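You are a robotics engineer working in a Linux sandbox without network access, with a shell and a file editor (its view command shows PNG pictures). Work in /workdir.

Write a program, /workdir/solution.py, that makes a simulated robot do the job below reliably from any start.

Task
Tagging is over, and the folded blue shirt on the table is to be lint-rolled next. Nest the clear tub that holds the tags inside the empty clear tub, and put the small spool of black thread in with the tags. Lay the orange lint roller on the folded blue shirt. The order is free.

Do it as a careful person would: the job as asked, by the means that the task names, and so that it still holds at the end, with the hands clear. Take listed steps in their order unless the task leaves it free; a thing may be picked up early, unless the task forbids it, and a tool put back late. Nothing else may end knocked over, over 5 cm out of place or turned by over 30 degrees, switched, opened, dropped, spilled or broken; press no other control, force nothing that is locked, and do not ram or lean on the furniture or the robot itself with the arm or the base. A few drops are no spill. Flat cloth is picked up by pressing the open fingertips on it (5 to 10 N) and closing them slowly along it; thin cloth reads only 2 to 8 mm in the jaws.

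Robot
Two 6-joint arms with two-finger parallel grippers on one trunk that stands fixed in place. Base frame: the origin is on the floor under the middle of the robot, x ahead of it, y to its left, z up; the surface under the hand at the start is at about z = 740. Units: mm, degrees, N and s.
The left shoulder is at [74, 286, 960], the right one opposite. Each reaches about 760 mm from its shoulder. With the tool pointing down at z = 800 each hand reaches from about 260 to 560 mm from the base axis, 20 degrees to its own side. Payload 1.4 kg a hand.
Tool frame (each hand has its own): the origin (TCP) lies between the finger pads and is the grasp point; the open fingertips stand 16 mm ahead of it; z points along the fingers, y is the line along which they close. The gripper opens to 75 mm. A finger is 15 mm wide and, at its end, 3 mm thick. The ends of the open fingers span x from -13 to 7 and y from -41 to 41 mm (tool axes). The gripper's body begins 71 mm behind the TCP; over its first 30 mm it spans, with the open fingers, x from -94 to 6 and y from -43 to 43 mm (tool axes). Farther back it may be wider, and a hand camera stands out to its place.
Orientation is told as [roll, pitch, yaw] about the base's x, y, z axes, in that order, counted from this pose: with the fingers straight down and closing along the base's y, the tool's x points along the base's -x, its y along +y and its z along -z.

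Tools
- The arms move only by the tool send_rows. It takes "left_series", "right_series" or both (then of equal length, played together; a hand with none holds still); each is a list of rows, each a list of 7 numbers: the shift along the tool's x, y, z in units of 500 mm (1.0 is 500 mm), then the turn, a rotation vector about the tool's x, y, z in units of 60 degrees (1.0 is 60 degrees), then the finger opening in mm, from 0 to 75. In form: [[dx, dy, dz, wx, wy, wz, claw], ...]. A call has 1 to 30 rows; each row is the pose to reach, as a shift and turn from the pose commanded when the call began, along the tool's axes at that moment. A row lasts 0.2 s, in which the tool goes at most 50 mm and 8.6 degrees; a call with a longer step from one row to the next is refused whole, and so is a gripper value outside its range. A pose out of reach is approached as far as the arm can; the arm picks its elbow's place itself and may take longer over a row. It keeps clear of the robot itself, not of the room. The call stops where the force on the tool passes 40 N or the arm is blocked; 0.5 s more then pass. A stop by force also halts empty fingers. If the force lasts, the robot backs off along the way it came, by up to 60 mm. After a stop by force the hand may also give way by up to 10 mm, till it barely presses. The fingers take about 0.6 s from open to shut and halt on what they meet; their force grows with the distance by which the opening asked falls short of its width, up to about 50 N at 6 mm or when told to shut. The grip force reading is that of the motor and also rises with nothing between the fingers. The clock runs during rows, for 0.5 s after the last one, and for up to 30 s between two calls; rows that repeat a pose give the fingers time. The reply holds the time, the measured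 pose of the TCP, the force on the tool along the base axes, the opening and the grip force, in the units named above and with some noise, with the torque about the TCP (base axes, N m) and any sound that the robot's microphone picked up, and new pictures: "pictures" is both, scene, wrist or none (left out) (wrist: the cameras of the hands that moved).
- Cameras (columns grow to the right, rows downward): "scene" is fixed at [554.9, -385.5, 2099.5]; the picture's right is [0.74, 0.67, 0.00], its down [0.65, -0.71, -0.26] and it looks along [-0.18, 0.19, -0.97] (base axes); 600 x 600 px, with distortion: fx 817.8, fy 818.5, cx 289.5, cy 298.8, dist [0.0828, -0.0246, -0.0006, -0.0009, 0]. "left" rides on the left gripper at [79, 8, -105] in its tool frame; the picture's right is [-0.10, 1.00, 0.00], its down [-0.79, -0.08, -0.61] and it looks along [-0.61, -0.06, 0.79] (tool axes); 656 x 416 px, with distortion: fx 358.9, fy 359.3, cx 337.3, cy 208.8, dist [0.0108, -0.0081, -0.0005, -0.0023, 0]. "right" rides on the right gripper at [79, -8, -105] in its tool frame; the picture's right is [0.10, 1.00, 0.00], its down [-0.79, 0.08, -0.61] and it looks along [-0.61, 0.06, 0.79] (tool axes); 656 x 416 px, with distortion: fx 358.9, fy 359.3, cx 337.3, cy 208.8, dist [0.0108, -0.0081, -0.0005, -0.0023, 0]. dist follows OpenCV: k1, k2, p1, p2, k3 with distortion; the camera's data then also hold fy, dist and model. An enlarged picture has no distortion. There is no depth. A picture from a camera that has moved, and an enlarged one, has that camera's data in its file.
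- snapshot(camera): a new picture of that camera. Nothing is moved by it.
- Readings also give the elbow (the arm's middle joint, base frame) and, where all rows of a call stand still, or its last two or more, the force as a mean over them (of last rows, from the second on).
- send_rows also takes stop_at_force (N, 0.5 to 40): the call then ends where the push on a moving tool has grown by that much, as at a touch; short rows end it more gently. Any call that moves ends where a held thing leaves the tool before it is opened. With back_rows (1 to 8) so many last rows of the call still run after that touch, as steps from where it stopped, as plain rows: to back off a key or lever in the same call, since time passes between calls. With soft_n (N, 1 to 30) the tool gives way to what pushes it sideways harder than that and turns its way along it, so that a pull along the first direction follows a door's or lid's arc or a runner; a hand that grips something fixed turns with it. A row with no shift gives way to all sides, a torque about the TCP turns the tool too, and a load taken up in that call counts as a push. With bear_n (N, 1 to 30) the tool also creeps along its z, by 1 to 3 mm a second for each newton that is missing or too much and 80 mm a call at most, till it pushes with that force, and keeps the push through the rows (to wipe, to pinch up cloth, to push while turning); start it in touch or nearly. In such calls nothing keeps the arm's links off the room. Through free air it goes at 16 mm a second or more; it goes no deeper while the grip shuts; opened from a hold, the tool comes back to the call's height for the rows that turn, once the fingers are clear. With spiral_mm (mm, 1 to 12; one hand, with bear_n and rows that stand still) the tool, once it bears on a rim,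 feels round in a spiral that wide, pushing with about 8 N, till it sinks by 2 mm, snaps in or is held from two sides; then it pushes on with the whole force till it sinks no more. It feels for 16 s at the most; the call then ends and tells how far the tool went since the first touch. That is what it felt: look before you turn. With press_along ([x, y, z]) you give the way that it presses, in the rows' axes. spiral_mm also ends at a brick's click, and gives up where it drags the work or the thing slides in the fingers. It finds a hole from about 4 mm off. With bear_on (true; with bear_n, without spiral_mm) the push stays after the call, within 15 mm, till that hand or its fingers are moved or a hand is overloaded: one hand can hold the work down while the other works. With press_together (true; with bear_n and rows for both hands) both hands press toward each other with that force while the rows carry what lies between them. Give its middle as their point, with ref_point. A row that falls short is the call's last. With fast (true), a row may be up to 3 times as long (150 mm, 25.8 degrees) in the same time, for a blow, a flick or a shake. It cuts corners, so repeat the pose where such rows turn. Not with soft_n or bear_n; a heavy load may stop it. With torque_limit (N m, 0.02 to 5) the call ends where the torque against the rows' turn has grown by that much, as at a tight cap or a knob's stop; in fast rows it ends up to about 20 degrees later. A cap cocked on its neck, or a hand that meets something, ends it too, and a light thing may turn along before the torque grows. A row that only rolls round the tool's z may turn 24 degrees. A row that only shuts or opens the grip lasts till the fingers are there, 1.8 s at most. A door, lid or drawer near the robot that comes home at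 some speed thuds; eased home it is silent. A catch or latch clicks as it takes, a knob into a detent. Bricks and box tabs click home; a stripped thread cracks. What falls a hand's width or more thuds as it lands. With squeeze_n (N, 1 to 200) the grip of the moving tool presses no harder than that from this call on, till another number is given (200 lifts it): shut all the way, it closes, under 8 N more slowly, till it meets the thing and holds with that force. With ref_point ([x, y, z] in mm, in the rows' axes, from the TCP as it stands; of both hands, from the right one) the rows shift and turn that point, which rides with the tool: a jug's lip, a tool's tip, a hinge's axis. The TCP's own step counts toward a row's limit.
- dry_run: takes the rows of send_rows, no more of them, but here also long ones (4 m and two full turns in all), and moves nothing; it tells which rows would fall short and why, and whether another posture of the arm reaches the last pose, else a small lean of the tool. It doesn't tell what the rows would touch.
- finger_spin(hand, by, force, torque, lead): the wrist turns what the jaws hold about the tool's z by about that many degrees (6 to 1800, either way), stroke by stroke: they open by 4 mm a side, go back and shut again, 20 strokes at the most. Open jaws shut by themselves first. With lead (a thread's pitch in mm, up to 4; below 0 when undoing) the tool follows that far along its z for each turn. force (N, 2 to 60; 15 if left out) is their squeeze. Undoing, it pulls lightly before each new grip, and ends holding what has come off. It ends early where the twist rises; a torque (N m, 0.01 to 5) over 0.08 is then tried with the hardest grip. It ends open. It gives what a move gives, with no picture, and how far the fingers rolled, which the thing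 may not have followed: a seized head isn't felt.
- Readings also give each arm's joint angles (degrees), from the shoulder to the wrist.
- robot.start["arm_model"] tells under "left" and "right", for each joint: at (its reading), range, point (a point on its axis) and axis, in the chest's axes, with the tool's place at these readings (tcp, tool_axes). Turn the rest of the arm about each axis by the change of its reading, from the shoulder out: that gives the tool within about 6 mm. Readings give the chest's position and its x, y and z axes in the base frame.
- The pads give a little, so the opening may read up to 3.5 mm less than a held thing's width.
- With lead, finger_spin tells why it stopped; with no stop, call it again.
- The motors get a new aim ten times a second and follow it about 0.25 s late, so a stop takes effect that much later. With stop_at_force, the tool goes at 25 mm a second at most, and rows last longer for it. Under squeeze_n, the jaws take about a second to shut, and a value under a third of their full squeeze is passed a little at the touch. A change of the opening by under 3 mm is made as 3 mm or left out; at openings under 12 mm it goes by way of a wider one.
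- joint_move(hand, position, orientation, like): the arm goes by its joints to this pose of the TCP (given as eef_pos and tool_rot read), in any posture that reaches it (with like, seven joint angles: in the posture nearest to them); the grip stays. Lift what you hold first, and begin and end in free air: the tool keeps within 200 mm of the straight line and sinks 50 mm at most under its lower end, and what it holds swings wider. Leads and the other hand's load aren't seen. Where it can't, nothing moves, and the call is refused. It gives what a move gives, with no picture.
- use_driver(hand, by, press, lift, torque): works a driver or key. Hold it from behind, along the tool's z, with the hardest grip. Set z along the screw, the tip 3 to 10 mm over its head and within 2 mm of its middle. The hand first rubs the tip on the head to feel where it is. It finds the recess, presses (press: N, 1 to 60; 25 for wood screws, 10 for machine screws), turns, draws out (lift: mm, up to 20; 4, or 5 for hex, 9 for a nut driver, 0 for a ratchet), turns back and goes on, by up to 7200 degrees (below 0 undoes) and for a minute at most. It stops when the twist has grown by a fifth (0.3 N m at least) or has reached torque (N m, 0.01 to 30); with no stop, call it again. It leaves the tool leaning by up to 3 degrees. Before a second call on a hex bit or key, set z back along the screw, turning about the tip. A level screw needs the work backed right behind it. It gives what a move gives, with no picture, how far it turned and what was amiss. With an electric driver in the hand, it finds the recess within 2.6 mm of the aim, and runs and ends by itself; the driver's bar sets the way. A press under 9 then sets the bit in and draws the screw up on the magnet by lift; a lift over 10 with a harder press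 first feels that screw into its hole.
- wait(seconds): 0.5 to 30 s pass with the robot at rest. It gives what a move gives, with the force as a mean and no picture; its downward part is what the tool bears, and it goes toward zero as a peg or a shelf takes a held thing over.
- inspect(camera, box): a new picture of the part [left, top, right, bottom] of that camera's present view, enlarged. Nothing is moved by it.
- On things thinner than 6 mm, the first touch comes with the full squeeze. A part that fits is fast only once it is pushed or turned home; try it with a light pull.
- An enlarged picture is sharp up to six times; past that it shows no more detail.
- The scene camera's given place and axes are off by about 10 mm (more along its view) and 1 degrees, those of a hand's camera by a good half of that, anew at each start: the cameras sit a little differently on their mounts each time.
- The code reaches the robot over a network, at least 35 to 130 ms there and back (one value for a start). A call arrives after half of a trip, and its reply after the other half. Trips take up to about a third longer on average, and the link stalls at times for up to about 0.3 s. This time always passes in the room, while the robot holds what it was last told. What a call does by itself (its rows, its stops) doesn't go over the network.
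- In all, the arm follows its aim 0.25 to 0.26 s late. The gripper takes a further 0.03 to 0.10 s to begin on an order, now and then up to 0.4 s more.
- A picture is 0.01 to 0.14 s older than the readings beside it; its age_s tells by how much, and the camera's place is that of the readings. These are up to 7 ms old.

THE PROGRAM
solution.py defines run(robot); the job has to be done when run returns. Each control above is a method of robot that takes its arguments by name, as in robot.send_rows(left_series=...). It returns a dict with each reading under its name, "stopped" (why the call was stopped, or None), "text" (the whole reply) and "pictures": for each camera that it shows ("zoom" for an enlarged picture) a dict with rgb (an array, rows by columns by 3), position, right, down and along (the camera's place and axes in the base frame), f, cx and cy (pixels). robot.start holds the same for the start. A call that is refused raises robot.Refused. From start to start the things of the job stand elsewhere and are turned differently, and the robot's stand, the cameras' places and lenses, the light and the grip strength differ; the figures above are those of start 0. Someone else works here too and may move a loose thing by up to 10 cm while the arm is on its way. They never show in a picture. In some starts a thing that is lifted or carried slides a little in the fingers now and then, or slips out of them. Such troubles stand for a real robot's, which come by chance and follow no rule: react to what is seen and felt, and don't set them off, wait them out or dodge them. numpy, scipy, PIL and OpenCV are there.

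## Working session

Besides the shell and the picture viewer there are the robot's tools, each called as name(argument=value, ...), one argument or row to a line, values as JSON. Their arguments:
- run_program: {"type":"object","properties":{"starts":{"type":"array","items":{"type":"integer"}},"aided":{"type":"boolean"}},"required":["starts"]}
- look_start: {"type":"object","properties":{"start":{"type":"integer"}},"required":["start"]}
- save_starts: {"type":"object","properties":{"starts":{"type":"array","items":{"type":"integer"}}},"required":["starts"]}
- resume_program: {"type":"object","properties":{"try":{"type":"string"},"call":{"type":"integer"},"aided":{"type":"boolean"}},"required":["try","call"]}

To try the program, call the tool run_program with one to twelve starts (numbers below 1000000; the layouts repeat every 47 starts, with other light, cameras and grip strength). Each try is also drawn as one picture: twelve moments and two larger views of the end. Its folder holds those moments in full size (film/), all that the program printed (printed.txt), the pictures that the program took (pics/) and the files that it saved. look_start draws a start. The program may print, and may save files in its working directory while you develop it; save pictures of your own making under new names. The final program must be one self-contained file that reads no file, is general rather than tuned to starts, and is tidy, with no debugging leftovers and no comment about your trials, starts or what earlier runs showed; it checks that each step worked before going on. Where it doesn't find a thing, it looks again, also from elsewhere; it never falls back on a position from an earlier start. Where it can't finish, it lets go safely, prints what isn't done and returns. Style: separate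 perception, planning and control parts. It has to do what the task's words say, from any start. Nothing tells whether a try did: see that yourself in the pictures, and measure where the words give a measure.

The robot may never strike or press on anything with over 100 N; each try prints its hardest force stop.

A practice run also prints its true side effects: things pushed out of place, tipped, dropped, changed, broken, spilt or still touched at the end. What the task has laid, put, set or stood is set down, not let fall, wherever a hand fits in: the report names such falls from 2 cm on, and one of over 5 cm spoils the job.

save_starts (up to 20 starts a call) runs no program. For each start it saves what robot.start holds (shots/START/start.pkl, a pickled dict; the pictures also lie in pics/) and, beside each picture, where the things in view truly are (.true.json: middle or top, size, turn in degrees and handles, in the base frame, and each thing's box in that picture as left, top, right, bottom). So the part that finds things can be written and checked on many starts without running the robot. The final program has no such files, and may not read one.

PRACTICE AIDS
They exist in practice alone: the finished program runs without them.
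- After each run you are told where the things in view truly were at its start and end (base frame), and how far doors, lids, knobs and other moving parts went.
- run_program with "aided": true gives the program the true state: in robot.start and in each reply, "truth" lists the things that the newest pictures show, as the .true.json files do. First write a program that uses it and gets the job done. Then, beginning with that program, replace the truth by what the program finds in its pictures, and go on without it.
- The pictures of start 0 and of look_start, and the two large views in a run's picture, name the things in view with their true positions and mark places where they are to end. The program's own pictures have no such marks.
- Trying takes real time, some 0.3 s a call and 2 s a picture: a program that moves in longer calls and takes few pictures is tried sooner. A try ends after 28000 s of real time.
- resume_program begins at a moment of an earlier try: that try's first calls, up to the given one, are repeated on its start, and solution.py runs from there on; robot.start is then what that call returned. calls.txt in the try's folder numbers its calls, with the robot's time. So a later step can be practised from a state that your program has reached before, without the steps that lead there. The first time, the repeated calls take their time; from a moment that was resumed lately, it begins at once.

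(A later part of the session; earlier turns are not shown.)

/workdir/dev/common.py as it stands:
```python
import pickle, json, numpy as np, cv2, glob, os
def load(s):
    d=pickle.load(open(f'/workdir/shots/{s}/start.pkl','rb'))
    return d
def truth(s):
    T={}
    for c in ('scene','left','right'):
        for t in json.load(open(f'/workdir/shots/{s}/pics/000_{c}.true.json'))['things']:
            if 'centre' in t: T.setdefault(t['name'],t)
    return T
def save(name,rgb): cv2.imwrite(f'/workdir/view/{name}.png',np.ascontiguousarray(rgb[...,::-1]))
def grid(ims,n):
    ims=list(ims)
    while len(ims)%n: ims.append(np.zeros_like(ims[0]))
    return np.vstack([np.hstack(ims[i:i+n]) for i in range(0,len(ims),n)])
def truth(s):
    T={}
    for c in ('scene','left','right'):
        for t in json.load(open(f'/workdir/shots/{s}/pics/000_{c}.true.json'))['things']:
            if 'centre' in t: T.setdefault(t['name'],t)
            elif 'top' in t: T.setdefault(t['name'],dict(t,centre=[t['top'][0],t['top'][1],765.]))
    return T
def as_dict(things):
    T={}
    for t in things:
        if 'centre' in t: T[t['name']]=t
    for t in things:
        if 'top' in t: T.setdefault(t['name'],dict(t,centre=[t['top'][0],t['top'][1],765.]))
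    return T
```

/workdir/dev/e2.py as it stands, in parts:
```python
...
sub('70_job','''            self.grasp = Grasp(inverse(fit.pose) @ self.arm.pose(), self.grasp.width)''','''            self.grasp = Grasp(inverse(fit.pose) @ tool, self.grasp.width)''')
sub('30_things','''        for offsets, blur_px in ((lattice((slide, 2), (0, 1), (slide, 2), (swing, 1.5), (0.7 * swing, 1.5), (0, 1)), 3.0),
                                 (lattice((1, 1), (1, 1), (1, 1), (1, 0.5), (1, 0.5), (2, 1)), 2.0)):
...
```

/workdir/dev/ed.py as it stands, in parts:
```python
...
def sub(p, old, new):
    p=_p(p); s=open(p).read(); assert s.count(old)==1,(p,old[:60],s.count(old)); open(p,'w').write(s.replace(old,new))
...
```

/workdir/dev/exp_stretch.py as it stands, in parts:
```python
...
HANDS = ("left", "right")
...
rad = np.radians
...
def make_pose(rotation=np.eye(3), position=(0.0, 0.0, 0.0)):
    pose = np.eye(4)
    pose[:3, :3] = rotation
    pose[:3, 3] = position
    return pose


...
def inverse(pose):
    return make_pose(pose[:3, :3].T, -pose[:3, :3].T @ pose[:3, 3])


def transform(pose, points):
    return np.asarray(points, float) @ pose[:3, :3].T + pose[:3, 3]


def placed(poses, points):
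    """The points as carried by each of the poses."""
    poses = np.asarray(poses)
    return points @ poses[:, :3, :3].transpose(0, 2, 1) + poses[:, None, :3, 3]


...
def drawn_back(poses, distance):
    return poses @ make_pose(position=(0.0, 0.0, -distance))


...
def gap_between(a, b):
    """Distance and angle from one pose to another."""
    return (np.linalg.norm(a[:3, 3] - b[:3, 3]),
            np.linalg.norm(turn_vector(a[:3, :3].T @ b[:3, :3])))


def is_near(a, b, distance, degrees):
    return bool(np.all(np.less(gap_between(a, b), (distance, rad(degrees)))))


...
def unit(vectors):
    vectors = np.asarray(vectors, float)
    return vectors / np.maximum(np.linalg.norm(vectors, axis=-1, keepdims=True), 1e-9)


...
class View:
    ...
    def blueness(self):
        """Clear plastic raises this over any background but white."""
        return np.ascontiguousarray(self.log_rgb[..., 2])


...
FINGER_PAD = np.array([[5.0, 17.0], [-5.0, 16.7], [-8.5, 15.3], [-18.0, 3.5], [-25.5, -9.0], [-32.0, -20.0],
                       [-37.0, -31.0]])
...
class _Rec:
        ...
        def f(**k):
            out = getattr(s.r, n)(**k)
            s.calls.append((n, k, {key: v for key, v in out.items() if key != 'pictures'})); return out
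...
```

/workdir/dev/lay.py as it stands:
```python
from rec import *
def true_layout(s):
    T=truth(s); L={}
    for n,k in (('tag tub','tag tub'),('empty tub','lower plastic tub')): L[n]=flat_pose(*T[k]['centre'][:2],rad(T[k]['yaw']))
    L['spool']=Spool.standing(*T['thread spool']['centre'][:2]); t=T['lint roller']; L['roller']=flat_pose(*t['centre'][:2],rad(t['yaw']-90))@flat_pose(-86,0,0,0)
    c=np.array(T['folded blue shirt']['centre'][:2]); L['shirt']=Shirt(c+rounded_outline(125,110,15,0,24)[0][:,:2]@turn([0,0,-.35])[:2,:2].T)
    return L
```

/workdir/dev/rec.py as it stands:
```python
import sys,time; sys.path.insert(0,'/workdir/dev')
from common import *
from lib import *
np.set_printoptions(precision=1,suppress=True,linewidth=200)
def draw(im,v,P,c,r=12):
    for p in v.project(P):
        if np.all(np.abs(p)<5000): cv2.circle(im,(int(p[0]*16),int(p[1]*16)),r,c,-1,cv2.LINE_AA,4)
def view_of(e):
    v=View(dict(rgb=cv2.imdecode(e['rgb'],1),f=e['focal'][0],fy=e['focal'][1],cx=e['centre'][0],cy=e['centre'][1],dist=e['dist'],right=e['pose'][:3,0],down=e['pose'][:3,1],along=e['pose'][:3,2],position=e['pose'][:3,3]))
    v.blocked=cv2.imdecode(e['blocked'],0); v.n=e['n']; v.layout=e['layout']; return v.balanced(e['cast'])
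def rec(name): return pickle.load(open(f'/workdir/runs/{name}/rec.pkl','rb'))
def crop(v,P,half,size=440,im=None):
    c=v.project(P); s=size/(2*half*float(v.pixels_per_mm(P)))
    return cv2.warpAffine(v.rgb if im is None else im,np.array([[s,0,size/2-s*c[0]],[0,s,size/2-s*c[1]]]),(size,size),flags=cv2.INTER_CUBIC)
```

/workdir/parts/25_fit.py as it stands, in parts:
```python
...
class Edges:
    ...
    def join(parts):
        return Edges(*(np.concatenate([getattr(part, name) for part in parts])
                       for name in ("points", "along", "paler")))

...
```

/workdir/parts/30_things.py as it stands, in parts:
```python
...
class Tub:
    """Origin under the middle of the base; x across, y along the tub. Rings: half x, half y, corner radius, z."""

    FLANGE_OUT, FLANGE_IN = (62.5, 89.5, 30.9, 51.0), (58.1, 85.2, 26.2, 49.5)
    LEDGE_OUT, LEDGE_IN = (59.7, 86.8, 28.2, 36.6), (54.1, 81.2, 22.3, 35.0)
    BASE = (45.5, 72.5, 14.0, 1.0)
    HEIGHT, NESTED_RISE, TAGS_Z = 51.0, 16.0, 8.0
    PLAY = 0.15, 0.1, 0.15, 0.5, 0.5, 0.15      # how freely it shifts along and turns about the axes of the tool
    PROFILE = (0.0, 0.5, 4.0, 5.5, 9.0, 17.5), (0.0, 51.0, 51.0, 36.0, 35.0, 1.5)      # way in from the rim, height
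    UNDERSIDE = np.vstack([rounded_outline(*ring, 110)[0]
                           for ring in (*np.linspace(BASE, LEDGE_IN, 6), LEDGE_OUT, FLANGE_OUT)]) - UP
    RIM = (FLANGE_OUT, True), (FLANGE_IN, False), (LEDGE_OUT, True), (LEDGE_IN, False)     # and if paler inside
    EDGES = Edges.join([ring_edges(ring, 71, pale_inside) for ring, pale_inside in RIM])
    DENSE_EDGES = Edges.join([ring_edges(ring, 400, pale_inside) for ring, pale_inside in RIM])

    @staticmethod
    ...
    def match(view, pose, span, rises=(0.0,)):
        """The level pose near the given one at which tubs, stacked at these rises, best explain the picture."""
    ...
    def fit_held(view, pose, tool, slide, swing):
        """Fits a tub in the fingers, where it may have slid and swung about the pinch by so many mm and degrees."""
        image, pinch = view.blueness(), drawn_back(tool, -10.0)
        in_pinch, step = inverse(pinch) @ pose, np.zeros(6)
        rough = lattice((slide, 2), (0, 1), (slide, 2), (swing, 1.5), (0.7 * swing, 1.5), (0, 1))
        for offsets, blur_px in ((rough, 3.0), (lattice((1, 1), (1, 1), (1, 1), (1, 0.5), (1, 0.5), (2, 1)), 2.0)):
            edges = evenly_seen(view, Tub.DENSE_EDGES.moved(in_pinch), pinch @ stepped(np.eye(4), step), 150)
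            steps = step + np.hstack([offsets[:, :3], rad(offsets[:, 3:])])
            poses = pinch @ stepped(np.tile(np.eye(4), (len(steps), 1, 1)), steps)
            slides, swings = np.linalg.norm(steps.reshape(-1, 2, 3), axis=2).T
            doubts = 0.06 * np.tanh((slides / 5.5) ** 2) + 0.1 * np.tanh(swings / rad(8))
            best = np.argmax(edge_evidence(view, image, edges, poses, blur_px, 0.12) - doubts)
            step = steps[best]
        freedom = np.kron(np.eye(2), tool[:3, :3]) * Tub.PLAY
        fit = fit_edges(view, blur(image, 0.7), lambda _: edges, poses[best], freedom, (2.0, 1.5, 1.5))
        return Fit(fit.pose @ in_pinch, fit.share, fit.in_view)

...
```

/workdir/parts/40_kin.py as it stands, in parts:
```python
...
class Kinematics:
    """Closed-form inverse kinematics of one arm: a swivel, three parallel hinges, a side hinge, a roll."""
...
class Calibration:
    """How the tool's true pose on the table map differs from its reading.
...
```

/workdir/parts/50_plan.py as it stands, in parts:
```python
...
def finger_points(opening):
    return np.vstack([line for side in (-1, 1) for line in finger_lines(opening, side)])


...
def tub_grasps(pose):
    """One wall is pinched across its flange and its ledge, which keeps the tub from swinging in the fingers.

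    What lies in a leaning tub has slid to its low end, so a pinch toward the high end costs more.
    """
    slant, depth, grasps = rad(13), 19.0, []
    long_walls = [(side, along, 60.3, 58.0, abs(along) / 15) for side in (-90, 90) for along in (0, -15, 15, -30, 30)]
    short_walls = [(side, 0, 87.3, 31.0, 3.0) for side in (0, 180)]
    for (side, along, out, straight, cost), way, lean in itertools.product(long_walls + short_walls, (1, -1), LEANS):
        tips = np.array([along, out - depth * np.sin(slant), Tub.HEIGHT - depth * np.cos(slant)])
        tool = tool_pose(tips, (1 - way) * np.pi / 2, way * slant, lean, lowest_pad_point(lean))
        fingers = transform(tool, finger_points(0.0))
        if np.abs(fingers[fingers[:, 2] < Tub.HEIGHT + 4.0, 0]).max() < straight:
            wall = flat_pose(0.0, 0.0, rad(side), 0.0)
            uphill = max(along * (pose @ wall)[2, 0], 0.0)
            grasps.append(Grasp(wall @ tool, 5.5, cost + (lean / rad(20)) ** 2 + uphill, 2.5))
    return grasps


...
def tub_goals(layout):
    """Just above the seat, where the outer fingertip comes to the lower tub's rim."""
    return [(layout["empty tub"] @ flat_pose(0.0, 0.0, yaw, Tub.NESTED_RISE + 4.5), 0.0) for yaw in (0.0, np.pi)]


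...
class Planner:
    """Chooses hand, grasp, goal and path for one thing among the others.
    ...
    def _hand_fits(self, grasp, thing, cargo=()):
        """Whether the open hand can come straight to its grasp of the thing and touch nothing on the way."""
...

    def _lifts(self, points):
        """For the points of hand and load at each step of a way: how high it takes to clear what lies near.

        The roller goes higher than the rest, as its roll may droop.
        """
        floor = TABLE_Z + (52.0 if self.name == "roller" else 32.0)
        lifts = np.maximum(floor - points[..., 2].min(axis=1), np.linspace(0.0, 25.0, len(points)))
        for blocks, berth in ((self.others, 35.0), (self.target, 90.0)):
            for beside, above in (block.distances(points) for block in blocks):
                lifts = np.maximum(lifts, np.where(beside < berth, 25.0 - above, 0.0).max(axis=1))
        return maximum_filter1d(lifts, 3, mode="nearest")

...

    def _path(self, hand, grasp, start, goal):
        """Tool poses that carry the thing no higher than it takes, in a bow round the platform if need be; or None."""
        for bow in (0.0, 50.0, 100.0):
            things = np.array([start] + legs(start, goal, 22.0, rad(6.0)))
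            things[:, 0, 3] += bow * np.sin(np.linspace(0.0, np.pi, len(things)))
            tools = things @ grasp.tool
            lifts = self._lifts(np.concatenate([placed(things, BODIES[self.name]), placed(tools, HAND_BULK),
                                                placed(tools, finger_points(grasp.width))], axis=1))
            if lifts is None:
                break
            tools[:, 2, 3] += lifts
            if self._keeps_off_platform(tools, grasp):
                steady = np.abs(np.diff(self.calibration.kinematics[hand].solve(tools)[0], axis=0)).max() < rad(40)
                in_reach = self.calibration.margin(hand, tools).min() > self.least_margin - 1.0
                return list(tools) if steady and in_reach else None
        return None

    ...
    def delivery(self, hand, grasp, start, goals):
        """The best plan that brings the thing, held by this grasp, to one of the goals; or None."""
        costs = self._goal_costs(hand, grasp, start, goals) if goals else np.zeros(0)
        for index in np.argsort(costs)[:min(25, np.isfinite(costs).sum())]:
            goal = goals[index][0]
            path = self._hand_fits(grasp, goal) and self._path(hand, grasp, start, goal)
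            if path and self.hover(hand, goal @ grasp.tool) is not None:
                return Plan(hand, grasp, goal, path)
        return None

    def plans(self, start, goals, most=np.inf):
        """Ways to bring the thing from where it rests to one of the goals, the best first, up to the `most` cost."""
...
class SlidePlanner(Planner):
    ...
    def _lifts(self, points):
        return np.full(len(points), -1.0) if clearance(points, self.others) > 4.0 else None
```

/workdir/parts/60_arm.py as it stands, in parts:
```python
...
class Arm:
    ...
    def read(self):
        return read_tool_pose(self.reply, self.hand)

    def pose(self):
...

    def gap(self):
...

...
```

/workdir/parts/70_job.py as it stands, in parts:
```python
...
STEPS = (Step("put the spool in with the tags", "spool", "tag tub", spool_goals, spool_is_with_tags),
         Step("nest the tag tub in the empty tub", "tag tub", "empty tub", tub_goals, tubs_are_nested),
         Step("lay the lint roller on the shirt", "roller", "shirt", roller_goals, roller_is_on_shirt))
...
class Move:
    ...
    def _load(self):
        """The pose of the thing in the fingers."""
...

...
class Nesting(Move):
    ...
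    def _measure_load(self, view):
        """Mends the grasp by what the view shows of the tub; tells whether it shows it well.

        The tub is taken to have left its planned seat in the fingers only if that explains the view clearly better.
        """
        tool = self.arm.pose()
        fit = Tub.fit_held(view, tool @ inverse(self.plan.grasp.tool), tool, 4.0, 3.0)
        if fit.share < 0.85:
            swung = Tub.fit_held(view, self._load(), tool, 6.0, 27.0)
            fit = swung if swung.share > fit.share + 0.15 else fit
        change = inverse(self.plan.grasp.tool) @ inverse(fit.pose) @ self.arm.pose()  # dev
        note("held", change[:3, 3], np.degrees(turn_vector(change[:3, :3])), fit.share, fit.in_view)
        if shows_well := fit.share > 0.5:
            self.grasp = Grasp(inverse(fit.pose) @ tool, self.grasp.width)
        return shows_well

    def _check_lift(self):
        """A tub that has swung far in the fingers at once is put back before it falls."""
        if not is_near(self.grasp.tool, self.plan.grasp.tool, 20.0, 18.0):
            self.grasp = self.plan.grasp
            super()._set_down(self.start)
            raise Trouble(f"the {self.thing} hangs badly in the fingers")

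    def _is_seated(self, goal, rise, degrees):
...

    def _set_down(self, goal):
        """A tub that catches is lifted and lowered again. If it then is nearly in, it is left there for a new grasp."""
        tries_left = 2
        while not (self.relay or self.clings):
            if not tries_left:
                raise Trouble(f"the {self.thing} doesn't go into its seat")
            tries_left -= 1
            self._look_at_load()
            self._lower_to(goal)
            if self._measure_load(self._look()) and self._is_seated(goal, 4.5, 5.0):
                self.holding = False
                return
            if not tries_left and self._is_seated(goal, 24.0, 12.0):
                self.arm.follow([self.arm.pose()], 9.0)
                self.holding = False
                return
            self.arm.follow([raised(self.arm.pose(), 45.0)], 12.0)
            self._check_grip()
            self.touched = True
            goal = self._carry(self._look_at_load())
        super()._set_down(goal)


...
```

```bash
cd /workdir; cat dev/ed.py; cat build.sh; cat dev/lib.py; cd dev; python3 - <<'E'
from ed import *
sub('30_things','''        """Fits a tub in the fingers, where it may have slid and swung about the pinch by so many mm and degrees."""
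        image, pinch = view.blueness(), drawn_back(tool, -10.0)
        in_pinch, step = inverse(pinch) @ pose, np.zeros(6)
''','''        """Fits a tub in the fingers, where it may have slid and swung about its rim by so many mm and degrees."""
        rim = unit(np.cross(tool[:3, 1], pose[:3, 2]))
        pinch = make_pose(np.stack([rim, tool[:3, 1], np.cross(rim, tool[:3, 1])], axis=1), tool[:3, 3])
        image, in_pinch, step = view.blueness(), inverse(pinch) @ pose, np.zeros(6)
''')
sub('30_things','''np.kron(np.eye(2), tool[:3, :3]) * Tub.PLAY''','''np.kron(np.eye(2), pinch[:3, :3]) * Tub.PLAY''')
sub('30_things','''# how freely it shifts along and turns about the axes of the tool''','''# how freely it shifts along and turns about the axes of a pinch''')
E
python3 heldset.py; cat > t96.py <<'E'
# depth and swing at the first view of each grasp
from rec import *
from multiprocessing import Pool
R=pickle.load(open('held.pkl','rb'))
def txt(c,f,tool):
    t=inverse(f.pose)@tool; t0=c['grasp']
    ch=inverse(c['grasp'])@inverse(f.pose)@tool
    tip=lambda t: transform(t,np.insert(FINGER_PAD,1,0,axis=1))[:,2].min()
    return 'dz %+.1f tip %.1f sw %4.1f /%.0f'%(t[2,3]-t0[2,3],tip(t),np.degrees(gap_between(t,t0)[1]),100*f.share)
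def one(c):
    v=view_of(c['e']); tool=c['tool']; p=tool@inverse(c['grasp'])
    n=Tub.fit_held(v,p,tool,4,3); f=Tub.fit_held(v,p,tool,8,27)
    return '%-14s %3d %2.0f old %.2f | %s | %s'%(c['name'],c['n'],c['tilt'],c['share'],txt(c,n,tool),txt(c,f,tool))
if __name__=='__main__': print('\n'.join(Pool(2).map(one,[c for c in R if c['first']],1)))
E
time python3 t96.py
```

```text
import os; os.chdir('/workdir/parts')
def _p(p): return p if p.endswith('.py') else p+'.py'
def sub(p, old, new):
    p=_p(p); s=open(p).read(); assert s.count(old)==1,(p,old[:60],s.count(old)); open(p,'w').write(s.replace(old,new))
def between(p,a,b,new):
    p=_p(p); s=open(p).read(); assert s.count(a)==1,(p,a[:60],s.count(a)); i=s.index(a); j=s.index(b,i) if b else len(s); open(p,'w').write(s[:i]+new+s[j:])
#!/bin/sh
# dev build: parts + recorder; "final" strips the note() lines
cd /workdir
if [ "$1" = final ]; then cat parts/*.py | grep -vE '^\s*(if [^:]*: )?note\(|# dev$' > solution.py; else cat parts/*.py dev/tail.py > solution.py; fi
python3 -m py_compile solution.py && wc -l solution.py
import glob
for _f in sorted(glob.glob('/workdir/parts/*.py'))+['/workdir/dev/tail.py']:
    exec(compile(open(_f).read(),_f,'exec'))
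270
020_start17     66 34 old 0.93 | dz -1.5 tip 31.1 sw  0.7 /92 | dz -1.5 tip 31.1 sw  0.7 /92
020_start24     70 20 old 0.95 | dz -0.7 tip 31.8 sw  0.3 /95 | dz -0.7 tip 31.8 sw  0.3 /95
020_start25     68 13 old 0.89 | dz -1.3 tip 31.2 sw  0.6 /87 | dz -1.3 tip 31.2 sw  0.6 /87
020_start27     68 13 old 0.90 | dz -1.5 tip 31.0 sw  0.6 /89 | dz -1.5 tip 31.0 sw  0.6 /89
020_start28     68 15 old 0.93 | dz +1.5 tip 34.0 sw  0.9 /86 | dz +1.5 tip 34.0 sw  0.9 /86
020_start6      72 15 old 0.79 | dz +1.5 tip 34.1 sw  0.9 /77 | dz +1.5 tip 34.1 sw  0.9 /77
021_start29    124 20 old 0.86 | dz -3.5 tip 29.0 sw  0.7 /83 | dz -3.5 tip 29.0 sw  0.7 /83
021_start29    161 20 old 0.92 | dz -1.7 tip 30.8 sw  0.7 /90 | dz -1.7 tip 30.8 sw  0.7 /90
021_start30    100 15 old 0.88 | dz +1.8 tip 34.2 sw  0.7 /87 | dz +1.8 tip 34.2 sw  0.7 /87
021_start32     99 27 old 0.91 | dz -0.1 tip 32.5 sw  1.1 /92 | dz -0.1 tip 32.5 sw  1.1 /92
021_start33     80 13 old 0.98 | dz +1.2 tip 33.8 sw  1.2 /95 | dz +1.2 tip 33.8 sw  1.2 /95
023_start30     98 15 old 0.88 | dz +1.2 tip 33.7 sw  0.8 /87 | dz +1.2 tip 33.7 sw  0.8 /87
023_start30    140 30 old 0.89 | dz +0.4 tip 33.0 sw  1.1 /91 | dz +0.4 tip 33.0 sw  1.1 /91
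023_start32    128 27 old 0.89 | dz -1.5 tip 31.0 sw  0.9 /92 | dz -1.5 tip 31.0 sw  0.9 /92
023_start32    163 27 old 0.93 | dz +0.0 tip 32.6 sw  0.8 /92 | dz +0.0 tip 32.6 sw  0.8 /92
023_start32    247 27 old 0.97 | dz -0.0 tip 32.5 sw  0.6 /96 | dz -0.0 tip 32.5 sw  0.6 /96
023_start37    109 13 old 0.93 | dz -1.7 tip 30.8 sw  0.9 /84 | dz -1.7 tip 30.8 sw  0.9 /84
023_start37    148 14 old 0.90 | dz +0.5 tip 33.0 sw  1.3 /87 | dz +0.5 tip 33.0 sw  1.3 /87
023_start39     64 13 old 0.98 | dz +0.4 tip 32.9 sw  0.7 /92 | dz +0.4 tip 32.9 sw  0.7 /92
023_start39    149 15 old 0.86 | dz -2.8 tip 29.8 sw  1.3 /90 | dz -2.8 tip 29.8 sw  1.3 /90
024_start50    103 13 old 0.87 | dz +0.0 tip 32.5 sw  1.0 /88 | dz +0.0 tip 32.5 sw  1.0 /88
024_start51     71 13 old 0.92 | dz +0.5 tip 32.9 sw  0.5 /90 | dz +0.5 tip 32.9 sw  0.5 /90
024_start54     76 15 old 0.96 | dz -1.4 tip 31.0 sw  1.3 /90 | dz -1.4 tip 31.0 sw  1.3 /90
024_start56     69 42 old 0.76 | dz -1.5 tip 31.1 sw  1.2 /72 | dz -1.5 tip 31.1 sw  1.2 /72
024_start57     70 15 old 0.81 | dz +1.7 tip 34.1 sw  1.3 /73 | dz +1.7 tip 34.1 sw  1.3 /73
024_start61     69 42 old 0.57 | dz +3.0 tip 35.5 sw  1.1 /66 | dz +3.0 tip 35.5 sw  1.1 /66
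024_start73     78 15 old 0.93 | dz -1.0 tip 31.6 sw  1.3 /93 | dz -1.0 tip 31.6 sw  1.3 /93
024_start85     68 42 old 0.42 | dz +2.4 tip 35.1 sw  1.4 /79 | dz +2.4 tip 35.1 sw  1.4 /79
025_start61     67 42 old 0.74 | dz +2.7 tip 35.2 sw  0.7 /69 | dz +2.7 tip 35.2 sw  0.7 /69
025_start66     68 13 old 0.95 | dz +0.9 tip 33.4 sw  2.1 /97 | dz +0.9 tip 33.4 sw  2.1 /97
025_start85     67 42 old 0.78 | dz +0.5 tip 33.0 sw  1.2 /74 | dz +0.5 tip 33.0 sw  1.2 /74
025_start85    160 20 old 0.91 | dz +0.8 tip 33.3 sw  2.4 /90 | dz +0.8 tip 33.3 sw  2.4 /90
026_start48     69 34 old 0.63 | dz +0.3 tip 32.9 sw  1.5 /60 | dz +0.3 tip 32.9 sw  1.5 /60
026_start48    186 15 old 0.92 | dz -0.3 tip 32.2 sw  0.8 /94 | dz -0.3 tip 32.2 sw  0.8 /94
026_start48    256 20 old 0.90 | dz +0.8 tip 33.3 sw  0.6 /91 | dz +0.8 tip 33.3 sw  0.6 /91
026_start85     67 42 old 0.73 | dz +0.8 tip 33.3 sw  1.0 /72 | dz +0.8 tip 33.3 sw  1.0 /72
026_start85    149 11 old 0.97 | dz +0.9 tip 33.5 sw  1.3 /93 | dz +3.8 tip 36.3 sw  1.1 /82
027_start103    69 13 old 0.90 | dz +0.5 tip 33.0 sw  0.8 /91 | dz +0.5 tip 33.0 sw  0.8 /91
027_start103   108 13 old 0.86 | dz -2.4 tip 30.2 sw  1.6 /89 | dz -2.4 tip 30.2 sw  1.6 /89
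027_start108    65 15 old 1.00 | dz -0.7 tip 31.9 sw  0.9 /99 | dz -0.7 tip 31.9 sw  0.9 /99
027_start108   100 13 old 0.99 | dz +0.7 tip 33.2 sw  0.9 /100 | dz +0.7 tip 33.2 sw  0.9 /100
027_start132    62 15 old 0.82 | dz -0.2 tip 32.4 sw  0.9 /82 | dz -0.2 tip 32.4 sw  0.9 /82
027_start132   100 13 old 0.88 | dz -2.2 tip 30.3 sw  0.2 /89 | dz -2.2 tip 30.3 sw  0.2 /89
027_start95     62 15 old 0.97 | dz +1.1 tip 33.6 sw  2.0 /97 | dz +1.1 tip 33.6 sw  2.0 /97
027_start95     97 20 old 0.98 | dz +0.5 tip 33.0 sw  0.3 /97 | dz +0.5 tip 33.0 sw  0.3 /97
028_start49     66 13 old 0.84 | dz -0.3 tip 32.2 sw  0.5 /84 | dz -0.3 tip 32.2 sw  0.5 /84
028_start68     68 15 old 1.00 | dz +0.8 tip 33.3 sw  0.3 /100 | dz +0.8 tip 33.3 sw  0.3 /100
028_start68    156 15 old 1.00 | dz -2.5 tip 30.1 sw  1.7 /100 | dz -2.5 tip 30.1 sw  1.7 /100
028_start74     66 13 old 0.80 | dz -4.0 tip 28.5 sw  0.3 /91 | dz -4.0 tip 28.5 sw  0.3 /91
029_start141    71 13 old 0.92 | dz +0.4 tip 33.0 sw  1.7 /92 | dz +0.4 tip 33.0 sw  1.7 /92
029_start141   121 16 old 0.92 | dz +0.5 tip 33.2 sw  2.6 /87 | dz +0.5 tip 33.2 sw  2.6 /87
029_start144   104 13 old 0.81 | dz -1.1 tip 31.4 sw  0.9 /81 | dz -1.1 tip 31.4 sw  0.9 /81
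029_start145    69 13 old 0.83 | dz +0.7 tip 33.3 sw  1.0 /86 | dz +0.7 tip 33.3 sw  1.0 /86
029_start146    68 20 old 0.94 | dz +2.4 tip 34.9 sw  1.2 /94 | dz +2.4 tip 34.9 sw  1.2 /94
029_start147    68 13 old 0.86 | dz -1.8 tip 30.6 sw  0.6 /85 | dz -1.8 tip 30.6 sw  0.6 /85
029_start148    66 15 old 0.96 | dz -3.6 tip 28.9 sw  1.0 /95 | dz -3.6 tip 28.9 sw  1.0 /95
029_start149    68 20 old 0.92 | dz +0.4 tip 32.9 sw  0.9 /93 | dz +0.4 tip 32.9 sw  0.9 /93
029_start151    68 15 old 0.73 | dz -2.0 tip 30.5 sw  0.4 /84 | dz -2.0 tip 30.5 sw  0.4 /84
029_start152    67 27 old 0.37 | dz -3.0 tip 29.5 sw  2.1 /42 | dz +5.6 tip 39.7 sw 15.1 /73
029_start152   111 20 old 0.92 | dz +0.1 tip 32.6 sw  1.7 /91 | dz +0.1 tip 32.6 sw  1.7 /91
029_start153    67 13 old 0.97 | dz +0.5 tip 33.0 sw  0.5 /94 | dz +0.5 tip 33.0 sw  0.5 /94
real	1m37.194s
user	3m0.470s
sys	0m3.123s
```

```bash
cd /workdir; python3 - <<'E'
import glob,re,collections
C=collections.Counter()
for f in sorted(glob.glob('/workdir/runs/0[12]*/log.txt')):
    L=open(f).read().split('\n'); on=False; gaps=[]
    for l in L:
        if ' plan ' in l: on='plan tag tub' in l; gaps=[]
        m=re.match(r'@\d+ gap ([\d.]+)',l)
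        if on and m:
            gaps.append(float(m.group(1)))
            if len(gaps)==2:
                C[gaps[1]]+=1
                if gaps[1]<4.9 or gaps[1]>6: print(f.split('/')[-2],gaps,[x for x in L[L.index(l):L.index(l)+3] if 'held' in x])
print(sorted(C.items()))
E
grep -h " seated " runs/02[6-9]*/log.txt | cut -d' ' -f3- | tr '\n' ';'
```

```text
010_start1 [4.6, 4.6] ['@54 held [-1.7 0.4 0.2] [-0.2 -0.4 -0.0] 0.71 0.48']
010_start2 [4.5, 4.5] ['@54 held [-0.1 -0.1 0.1] [-2.1 0.9 0.1] 0.79 0.38']
010_start3 [4.4, 4.4] ['@103 held [0.2 0.5 0.5] [1.1 0.5 0.5] 0.84 0.44']
011_start1 [4.6, 4.6] ['@57 held [-0.6 0.6 0.7] [0.7 -0.1 -0.0] 0.70 0.49']
011_start10 [4.6, 4.6] ['@55 held [0.5 -0.1 0.9] [-0.5 1.2 0.7] 0.82 0.43']
011_start14 [4.4, 4.4] ['@71 held [1.5 -0.4 -0.2] [-0.1 -0.3 -0.1] 0.78 0.56']
011_start14 [4.4, 4.4] ['@103 held [1.1 -0.0 -0.3] [0.4 -0.9 -0.5] 0.87 0.50']
011_start3 [4.8, 4.8] ['@77 held [0.1 0.3 0.1] [-2.9 1.8 1.1] 0.72 0.42']
011_start3 [4.6, 4.6] ['@110 held [0.2 0.5 0.7] [0.1 -1.0 0.1] 0.79 0.43']
012_start12 [4.4, 4.4] ['@63 held [-0.1 0.9 0.2] [2.8 1.1 -0.1] 0.88 0.39']
012_start31 [4.6, 4.6] ['@55 held [0.3 0.6 0.7] [0.7 0.2 0.6] 0.99 0.38']
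012_start38 [4.4, 4.4] ['@56 held [-0.3 -0.3 0.2] [1.5 -0.1 -0.7] 0.64 0.51']
012_start5 [4.6, 4.6] ['@58 held [0.3 -0.5 0.4] [-0.9 0.2 0.2] 0.87 0.42']
012_start6 [4.6, 4.6] ['@60 held [-0.4 0.8 -0.4] [1.1 -1.2 0.2] 0.94 0.47']
012_start6 [4.4, 4.6] ['@91 held [0.8 -1.3 0.8] [-2.6 0.2 0.4] 0.87 0.44']
012_start6 [4.6, 4.1] ['@199 held [-0.0 3.5 0.7] [20.0 3.7 -0.0] 0.41 0.46']
012_start9 [4.8, 4.8] ['@56 held [-1.4 -0.3 0.3] [-3.4 0.4 0.3] 0.66 0.51']
013_start11 [10.6, 10.6] ['@121 held [0.3 0.5 -0.0] [1.8 -0.6 0.6] 0.39 0.52']
014_start6 [4.4, 4.4] ['@145 held [0.0 -0.2 -0.8] [0.0 -1.0 -0.1] 0.98 0.44']
029_start152 [5.2, 4.2] ['@67 held [-0.0 -1.1 6.4] [-2.0 -0.1 -0.7] 0.37 0.97']
[(4.1, 1), (4.2, 1), (4.4, 6), (4.5, 1), (4.6, 8), (4.8, 2), (4.9, 1), (5.1, 15), (5.2, 24), (5.3, 27), (5.4, 10), (5.5, 4), (5.6, 1), (10.6, 1)]
[4.9 9.7 7.3] 5.9;[-4.7 7.8 9.1] 5.9;[1.3 4.8 8.2] 4.3;[0.8 1.7 -0.6] 0.65;[2.1 -0.0 -4.1] 0.74;[9.6 -7.1 14.1] 4.7;[4.1 -3.1 1.8] 1.17;[-1.8 -0.7 0.3] 1.12;[-1.2 -0.6 1.0] 0.57;[-3.1 -0.3 0.3] 0.44;[-3.2 -0.2 1.6] 0.41;[-2.0 1.2 -0.9] 0.77;[12.3 -8.0 2.9] 1.55;[3.7 19.9 7.4] 5.4;[1.5 27.1 19.1] 8.5;[1.5 27.1 19.1] 8.5;[-1.8 0.2 0.3] 0.49;[-13.8 13.8 6.5] 5.9;[-9.3 8.8 1.7] 0.37;[-5.7 -4.8 3.3] 4.4;[-8.3 -7.4 2.2] 7.1;[-2.0 -0.8 -1.3] 0.40;[1.7 3.8 1.4] 1.56;[-3.3 0.5 -2.4] 1.10;[1.1 0.1 -3.3] 0.31;[0.9 3.3 0.5] 1.36;[-0.7 0.1 -0.2] 0.62;[-1.1 -1.1 -0.8] 0.28;[-1.8 -2.3 -1.0] 0.95;[-3.1 0.7 -1.2] 1.33;[-1.9 0.1 -1.0] 0.60;
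```

```bash
cd /workdir/dev; python3 - <<'E'
from ed import *
sub('50_plan','slant, depth, grasps = rad(13), 19.0, []','slant, depth, grasps = rad(13), 20.5, []')
sub('50_plan','Tub.NESTED_RISE + 4.5), 0.0)','Tub.NESTED_RISE + 5.5), 0.0)')
sub('50_plan','''    def _lifts(self, points):
        """For the points''','''    def _lifts(self, points, headroom):
        """For the points''')
sub('50_plan','np.where(beside < berth, 25.0 - above, 0.0)','np.where(beside < berth, headroom - above, 0.0)')
sub('50_plan','''    def _path(self, hand, grasp, start, goal):''','''    def _path(self, hand, grasp, start, goal, headroom):''')
sub('50_plan','''placed(tools, finger_points(grasp.width))], axis=1))''','''placed(tools, finger_points(grasp.width))], axis=1), headroom)''')
sub('50_plan','''        """The best plan that brings the thing, held by this grasp, to one of the goals; or None."""
''','''        """The best plan that brings the thing, held by this grasp, to one of the goals; or None.

        If the arm reaches that high, the load goes with headroom enough to swing down in the fingers on the way.
        """
''')
sub('50_plan','''            path = self._hand_fits(grasp, goal) and self._path(hand, grasp, start, goal)
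''','''            paths = (self._path(hand, grasp, start, goal, headroom) for headroom in (42.0, 34.0, 25.0))
            path = self._hand_fits(grasp, goal) and next(filter(None, paths), None)
''')
sub('50_plan','''    def _lifts(self, points):
        return np.full''','''    def _lifts(self, points, _):
        return np.full''')
sub('70_job','''        """A tub that has swung far in the fingers at once is put back before it falls."""
        if not is_near(self.grasp.tool, self.plan.grasp.tool, 20.0, 18.0):
''','''        """A tub that at once has swung in the fingers, or hangs by its flange alone, is put back before it falls."""
        hangs = self.arm.gap() < self.FLANGE_GAP and not is_near(self.grasp.tool, self.plan.grasp.tool, 4.0, 3.0)
        if hangs or not is_near(self.grasp.tool, self.plan.grasp.tool, 12.0, 9.0):
''')
sub('70_job','self._is_seated(goal, 4.5, 5.0)','self._is_seated(goal, 4.5, 3.2)')
sub('70_job','Tub.fit_held(view, self._load(), tool, 6.0, 27.0)','Tub.fit_held(view, self._load(), tool, 8.0, 27.0)')
E
cd /workdir; grep -n "_check_lift" -A8 parts/70_job.py | sed -n 1,60p; cat dev/t92.py
```

```text
183:    def _check_lift(self):
184-        """For a small thing the opening tells all."""
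185-
186-    def _look_at_load(self):
187-        self.layout[self.thing] = self._load()
188-        view = self._look()
189-        self._measure_load(view)
190-        self.layout[self.thing] = self._load()
191-        block_body(view, transform(self._load(), BODIES[self.thing]))
--
258:        self._check_lift()
259-        self._set_down(self._carry(view))
260-
261-    def _rise(self):
262-        """Draws the hand back along its fingers and up into free air."""
263-        if self.low:
264-            tool = self.arm.pose()
265-            self.arm.follow([stand_off(tool)], 16.0)
266-            hover = self._planner().hover(self.arm.hand, tool)
--
359:    def _check_lift(self):
360-        """A tub that at once has swung in the fingers, or hangs by its flange alone, is put back before it falls."""
361-        hangs = self.arm.gap() < self.FLANGE_GAP and not is_near(self.grasp.tool, self.plan.grasp.tool, 4.0, 3.0)
362-        if hangs or not is_near(self.grasp.tool, self.plan.grasp.tool, 12.0, 9.0):
363-            self.grasp = self.plan.grasp
364-            super()._set_down(self.start)
365-            raise Trouble(f"the {self.thing} hangs badly in the fingers")
366-
367-    def _is_seated(self, goal, rise, degrees):
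from lay import *
from multiprocessing import Pool
def desc(p,start): 
    T0=start@p.grasp.tool
    return '%s c%.1f tilt%.0f %s'%(p.hand[0],p.cost,np.degrees(np.arccos(min(1,-T0[2,2]))),'short' if abs(p.grasp.tool[1,3])>70 else 'long')
def one(s):
    st=load(s); C=Calibration({h:Kinematics(st,h) for h in HANDS}); L=true_layout(s); S=STEPS[1]
    L['spool']=L['tag tub']@Spool.standing(0,0,8.); start=L['tag tub']
    P=Planner(C,L,'tag tub','empty tub'); goals=S.goals(L); p=next(P.plans(start,goals),None)
    if p is None: return '%d none'%s
    line='%2d %s'%(s,desc(p,start))
    if p.cost>2:
        t=time.time()
        bare=lambda x:(L['shirt'].depth_of(x)<-14)&(x[:,0]>200)&(x[:,0]<750)
        for k,plan in enumerate(itertools.islice(Planner(C,L,S.thing,None).plans(start,table_goals(S.thing,start,L['empty tub'][:2,3],bare),3.),30)):
            q=next(P.plans(plan.goal,goals,2.2),None)
            if q: line+=' | relay#%d %s -> %s -> %s'%(k,desc(plan,start),plan.goal[:2,3].round(),desc(q,plan.goal)); break
        line+=' %.0fs'%(time.time()-t)
    return line
if __name__=='__main__': print('\n'.join(Pool(2).map(one,range(40),1)))
```

```bash
cd /workdir/dev; python3 - <<'E'
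from ed import *
sub('70_job','''        """A tub that at once has swung in the fingers, or hangs by its flange alone, is put back before it falls."""
        hangs = self.arm.gap() < self.FLANGE_GAP and not is_near(self.grasp.tool, self.plan.grasp.tool, 4.0, 3.0)
        if hangs or not is_near(self.grasp.tool, self.plan.grasp.tool, 12.0, 9.0):
''','''        """A tub that is seen to have swung, or isn't seen and hangs by its flange, is put back before it falls."""
        by_flange = self.grasp is self.plan.grasp and self.arm.gap() < Tub.FLANGE_OUT[0] - Tub.FLANGE_IN[0] + 0.2
        if by_flange or not is_near(self.grasp.tool, self.plan.grasp.tool, 12.0, 9.0):
''')
E
cd /workdir; cat > dev/t97.py <<'E'
from lay import *
from multiprocessing import Pool
def one(s):
    st=load(s); C=Calibration({h:Kinematics(st,h) for h in HANDS}); L=true_layout(s); line='%2d'%s
    for S in STEPS:
        start=L[S.thing]; t=time.time()
        P=Planner(C,L,S.thing,S.target); p=next(P.plans(start,S.goals(L)),None)
        if p is None: line+=' | none'; continue
        low=(p.path[-1]@inverse(p.grasp.tool))[2,3]-p.goal[2,3]
        line+=' | %s c%.1f up%.0f %.0fs'%(p.hand[0],p.cost,low,time.time()-t)
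        L[S.thing]=p.goal
        if S.thing=='tag tub': del L['spool']
    return line
if __name__=='__main__': print('\n'.join(Pool(2).map(one,range(40),1)))
E
cd dev; time python3 t97.py; cd ..; ./build.sh
```

```text
 0 | r c0.0 up86 1s | l c0.1 up72 0s | r c2.1 up48 1s
 1 | r c0.2 up86 2s | l c6.9 up72 0s | r c2.3 up48 1s
 2 | l c0.0 up86 1s | l c0.0 up72 0s | l c3.9 up48 2s
 3 | l c0.0 up86 1s | none | l c3.9 up48 2s
 4 | r c3.2 up87 0s | l c0.2 up72 0s | r c7.0 up48 1s
 5 | r c0.0 up86 0s | l c1.1 up72 0s | r c1.8 up48 2s
 6 | r c0.0 up86 1s | l c0.1 up72 0s | r c1.7 up48 2s
 7 | r c0.0 up86 1s | r c0.6 up73 0s | r c8.2 up48 0s
 8 | r c0.0 up86 1s | l c0.7 up72 0s | r c4.2 up48 1s
 9 | r c0.0 up86 1s | l c4.3 up72 0s | r c1.8 up48 2s
10 | r c0.0 up86 1s | l c1.1 up72 0s | none
11 | r c0.0 up86 1s | l c1.6 up72 0s | r c2.4 up48 1s
12 | r c0.0 up86 1s | r c0.4 up72 0s | r c3.6 up48 1s
13 | r c0.0 up86 1s | l c0.7 up72 0s | r c1.8 up48 2s
14 | r c0.0 up86 1s | l c7.8 up72 0s | r c5.0 up48 0s
15 | r c0.2 up86 1s | l c0.7 up72 0s | r c1.9 up48 2s
16 | r c0.0 up86 1s | l c3.5 up72 0s | r c4.9 up48 0s
17 | r c0.4 up86 1s | r c3.2 up72 0s | r c1.8 up48 2s
18 | r c0.0 up86 1s | l c0.6 up72 0s | r c4.8 up48 0s
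19 | r c0.0 up87 0s | r c0.1 up72 0s | r c3.5 up48 1s
20 | r c0.0 up86 2s | l c0.2 up72 0s | r c1.8 up48 2s
21 | r c0.0 up86 1s | l c0.1 up72 0s | r c4.7 up48 1s
22 | l c0.3 up86 1s | l c0.7 up72 0s | r c1.8 up48 2s
23 | r c0.5 up86 1s | l c1.5 up72 0s | r c1.8 up48 1s
24 | r c0.0 up86 1s | r c1.1 up72 0s | r c1.8 up48 2s
25 | r c0.0 up86 1s | l c0.1 up73 0s | r c1.8 up48 2s
26 | r c0.0 up86 1s | l c0.7 up72 0s | r c8.1 up48 0s
27 | r c0.0 up86 1s | r c0.0 up73 0s | r c1.8 up48 2s
28 | r c0.0 up86 1s | l c0.2 up72 0s | r c1.8 up48 1s
29 | r c0.4 up86 1s | l c0.7 up72 0s | r c1.8 up48 2s
30 | r c0.0 up86 1s | l c1.1 up72 0s | r c1.8 up48 2s
31 | l c0.0 up86 1s | l c0.0 up73 0s | l c5.3 up48 2s
32 | r c0.0 up86 1s | l c1.6 up72 0s | r c1.8 up48 1s
33 | r c0.0 up86 1s | l c0.0 up72 0s | r c1.8 up48 2s
34 | r c0.0 up86 1s | r c1.4 up72 0s | r c1.8 up48 2s
35 | r c0.0 up86 1s | l c0.4 up72 0s | r c1.8 up48 2s
36 | r c0.0 up86 1s | r c1.1 up72 0s | r c1.8 up48 2s
37 | r c0.0 up86 1s | l c0.3 up72 0s | r c7.3 up48 1s
38 | r c0.0 up86 1s | l c4.3 up72 0s | r c8.0 up48 0s
39 | r c0.0 up86 1s | l c0.0 up72 0s | r c3.6 up48 1s
2666 solution.py
real	0m54.146s
user	1m45.400s
sys	0m0.227s
```

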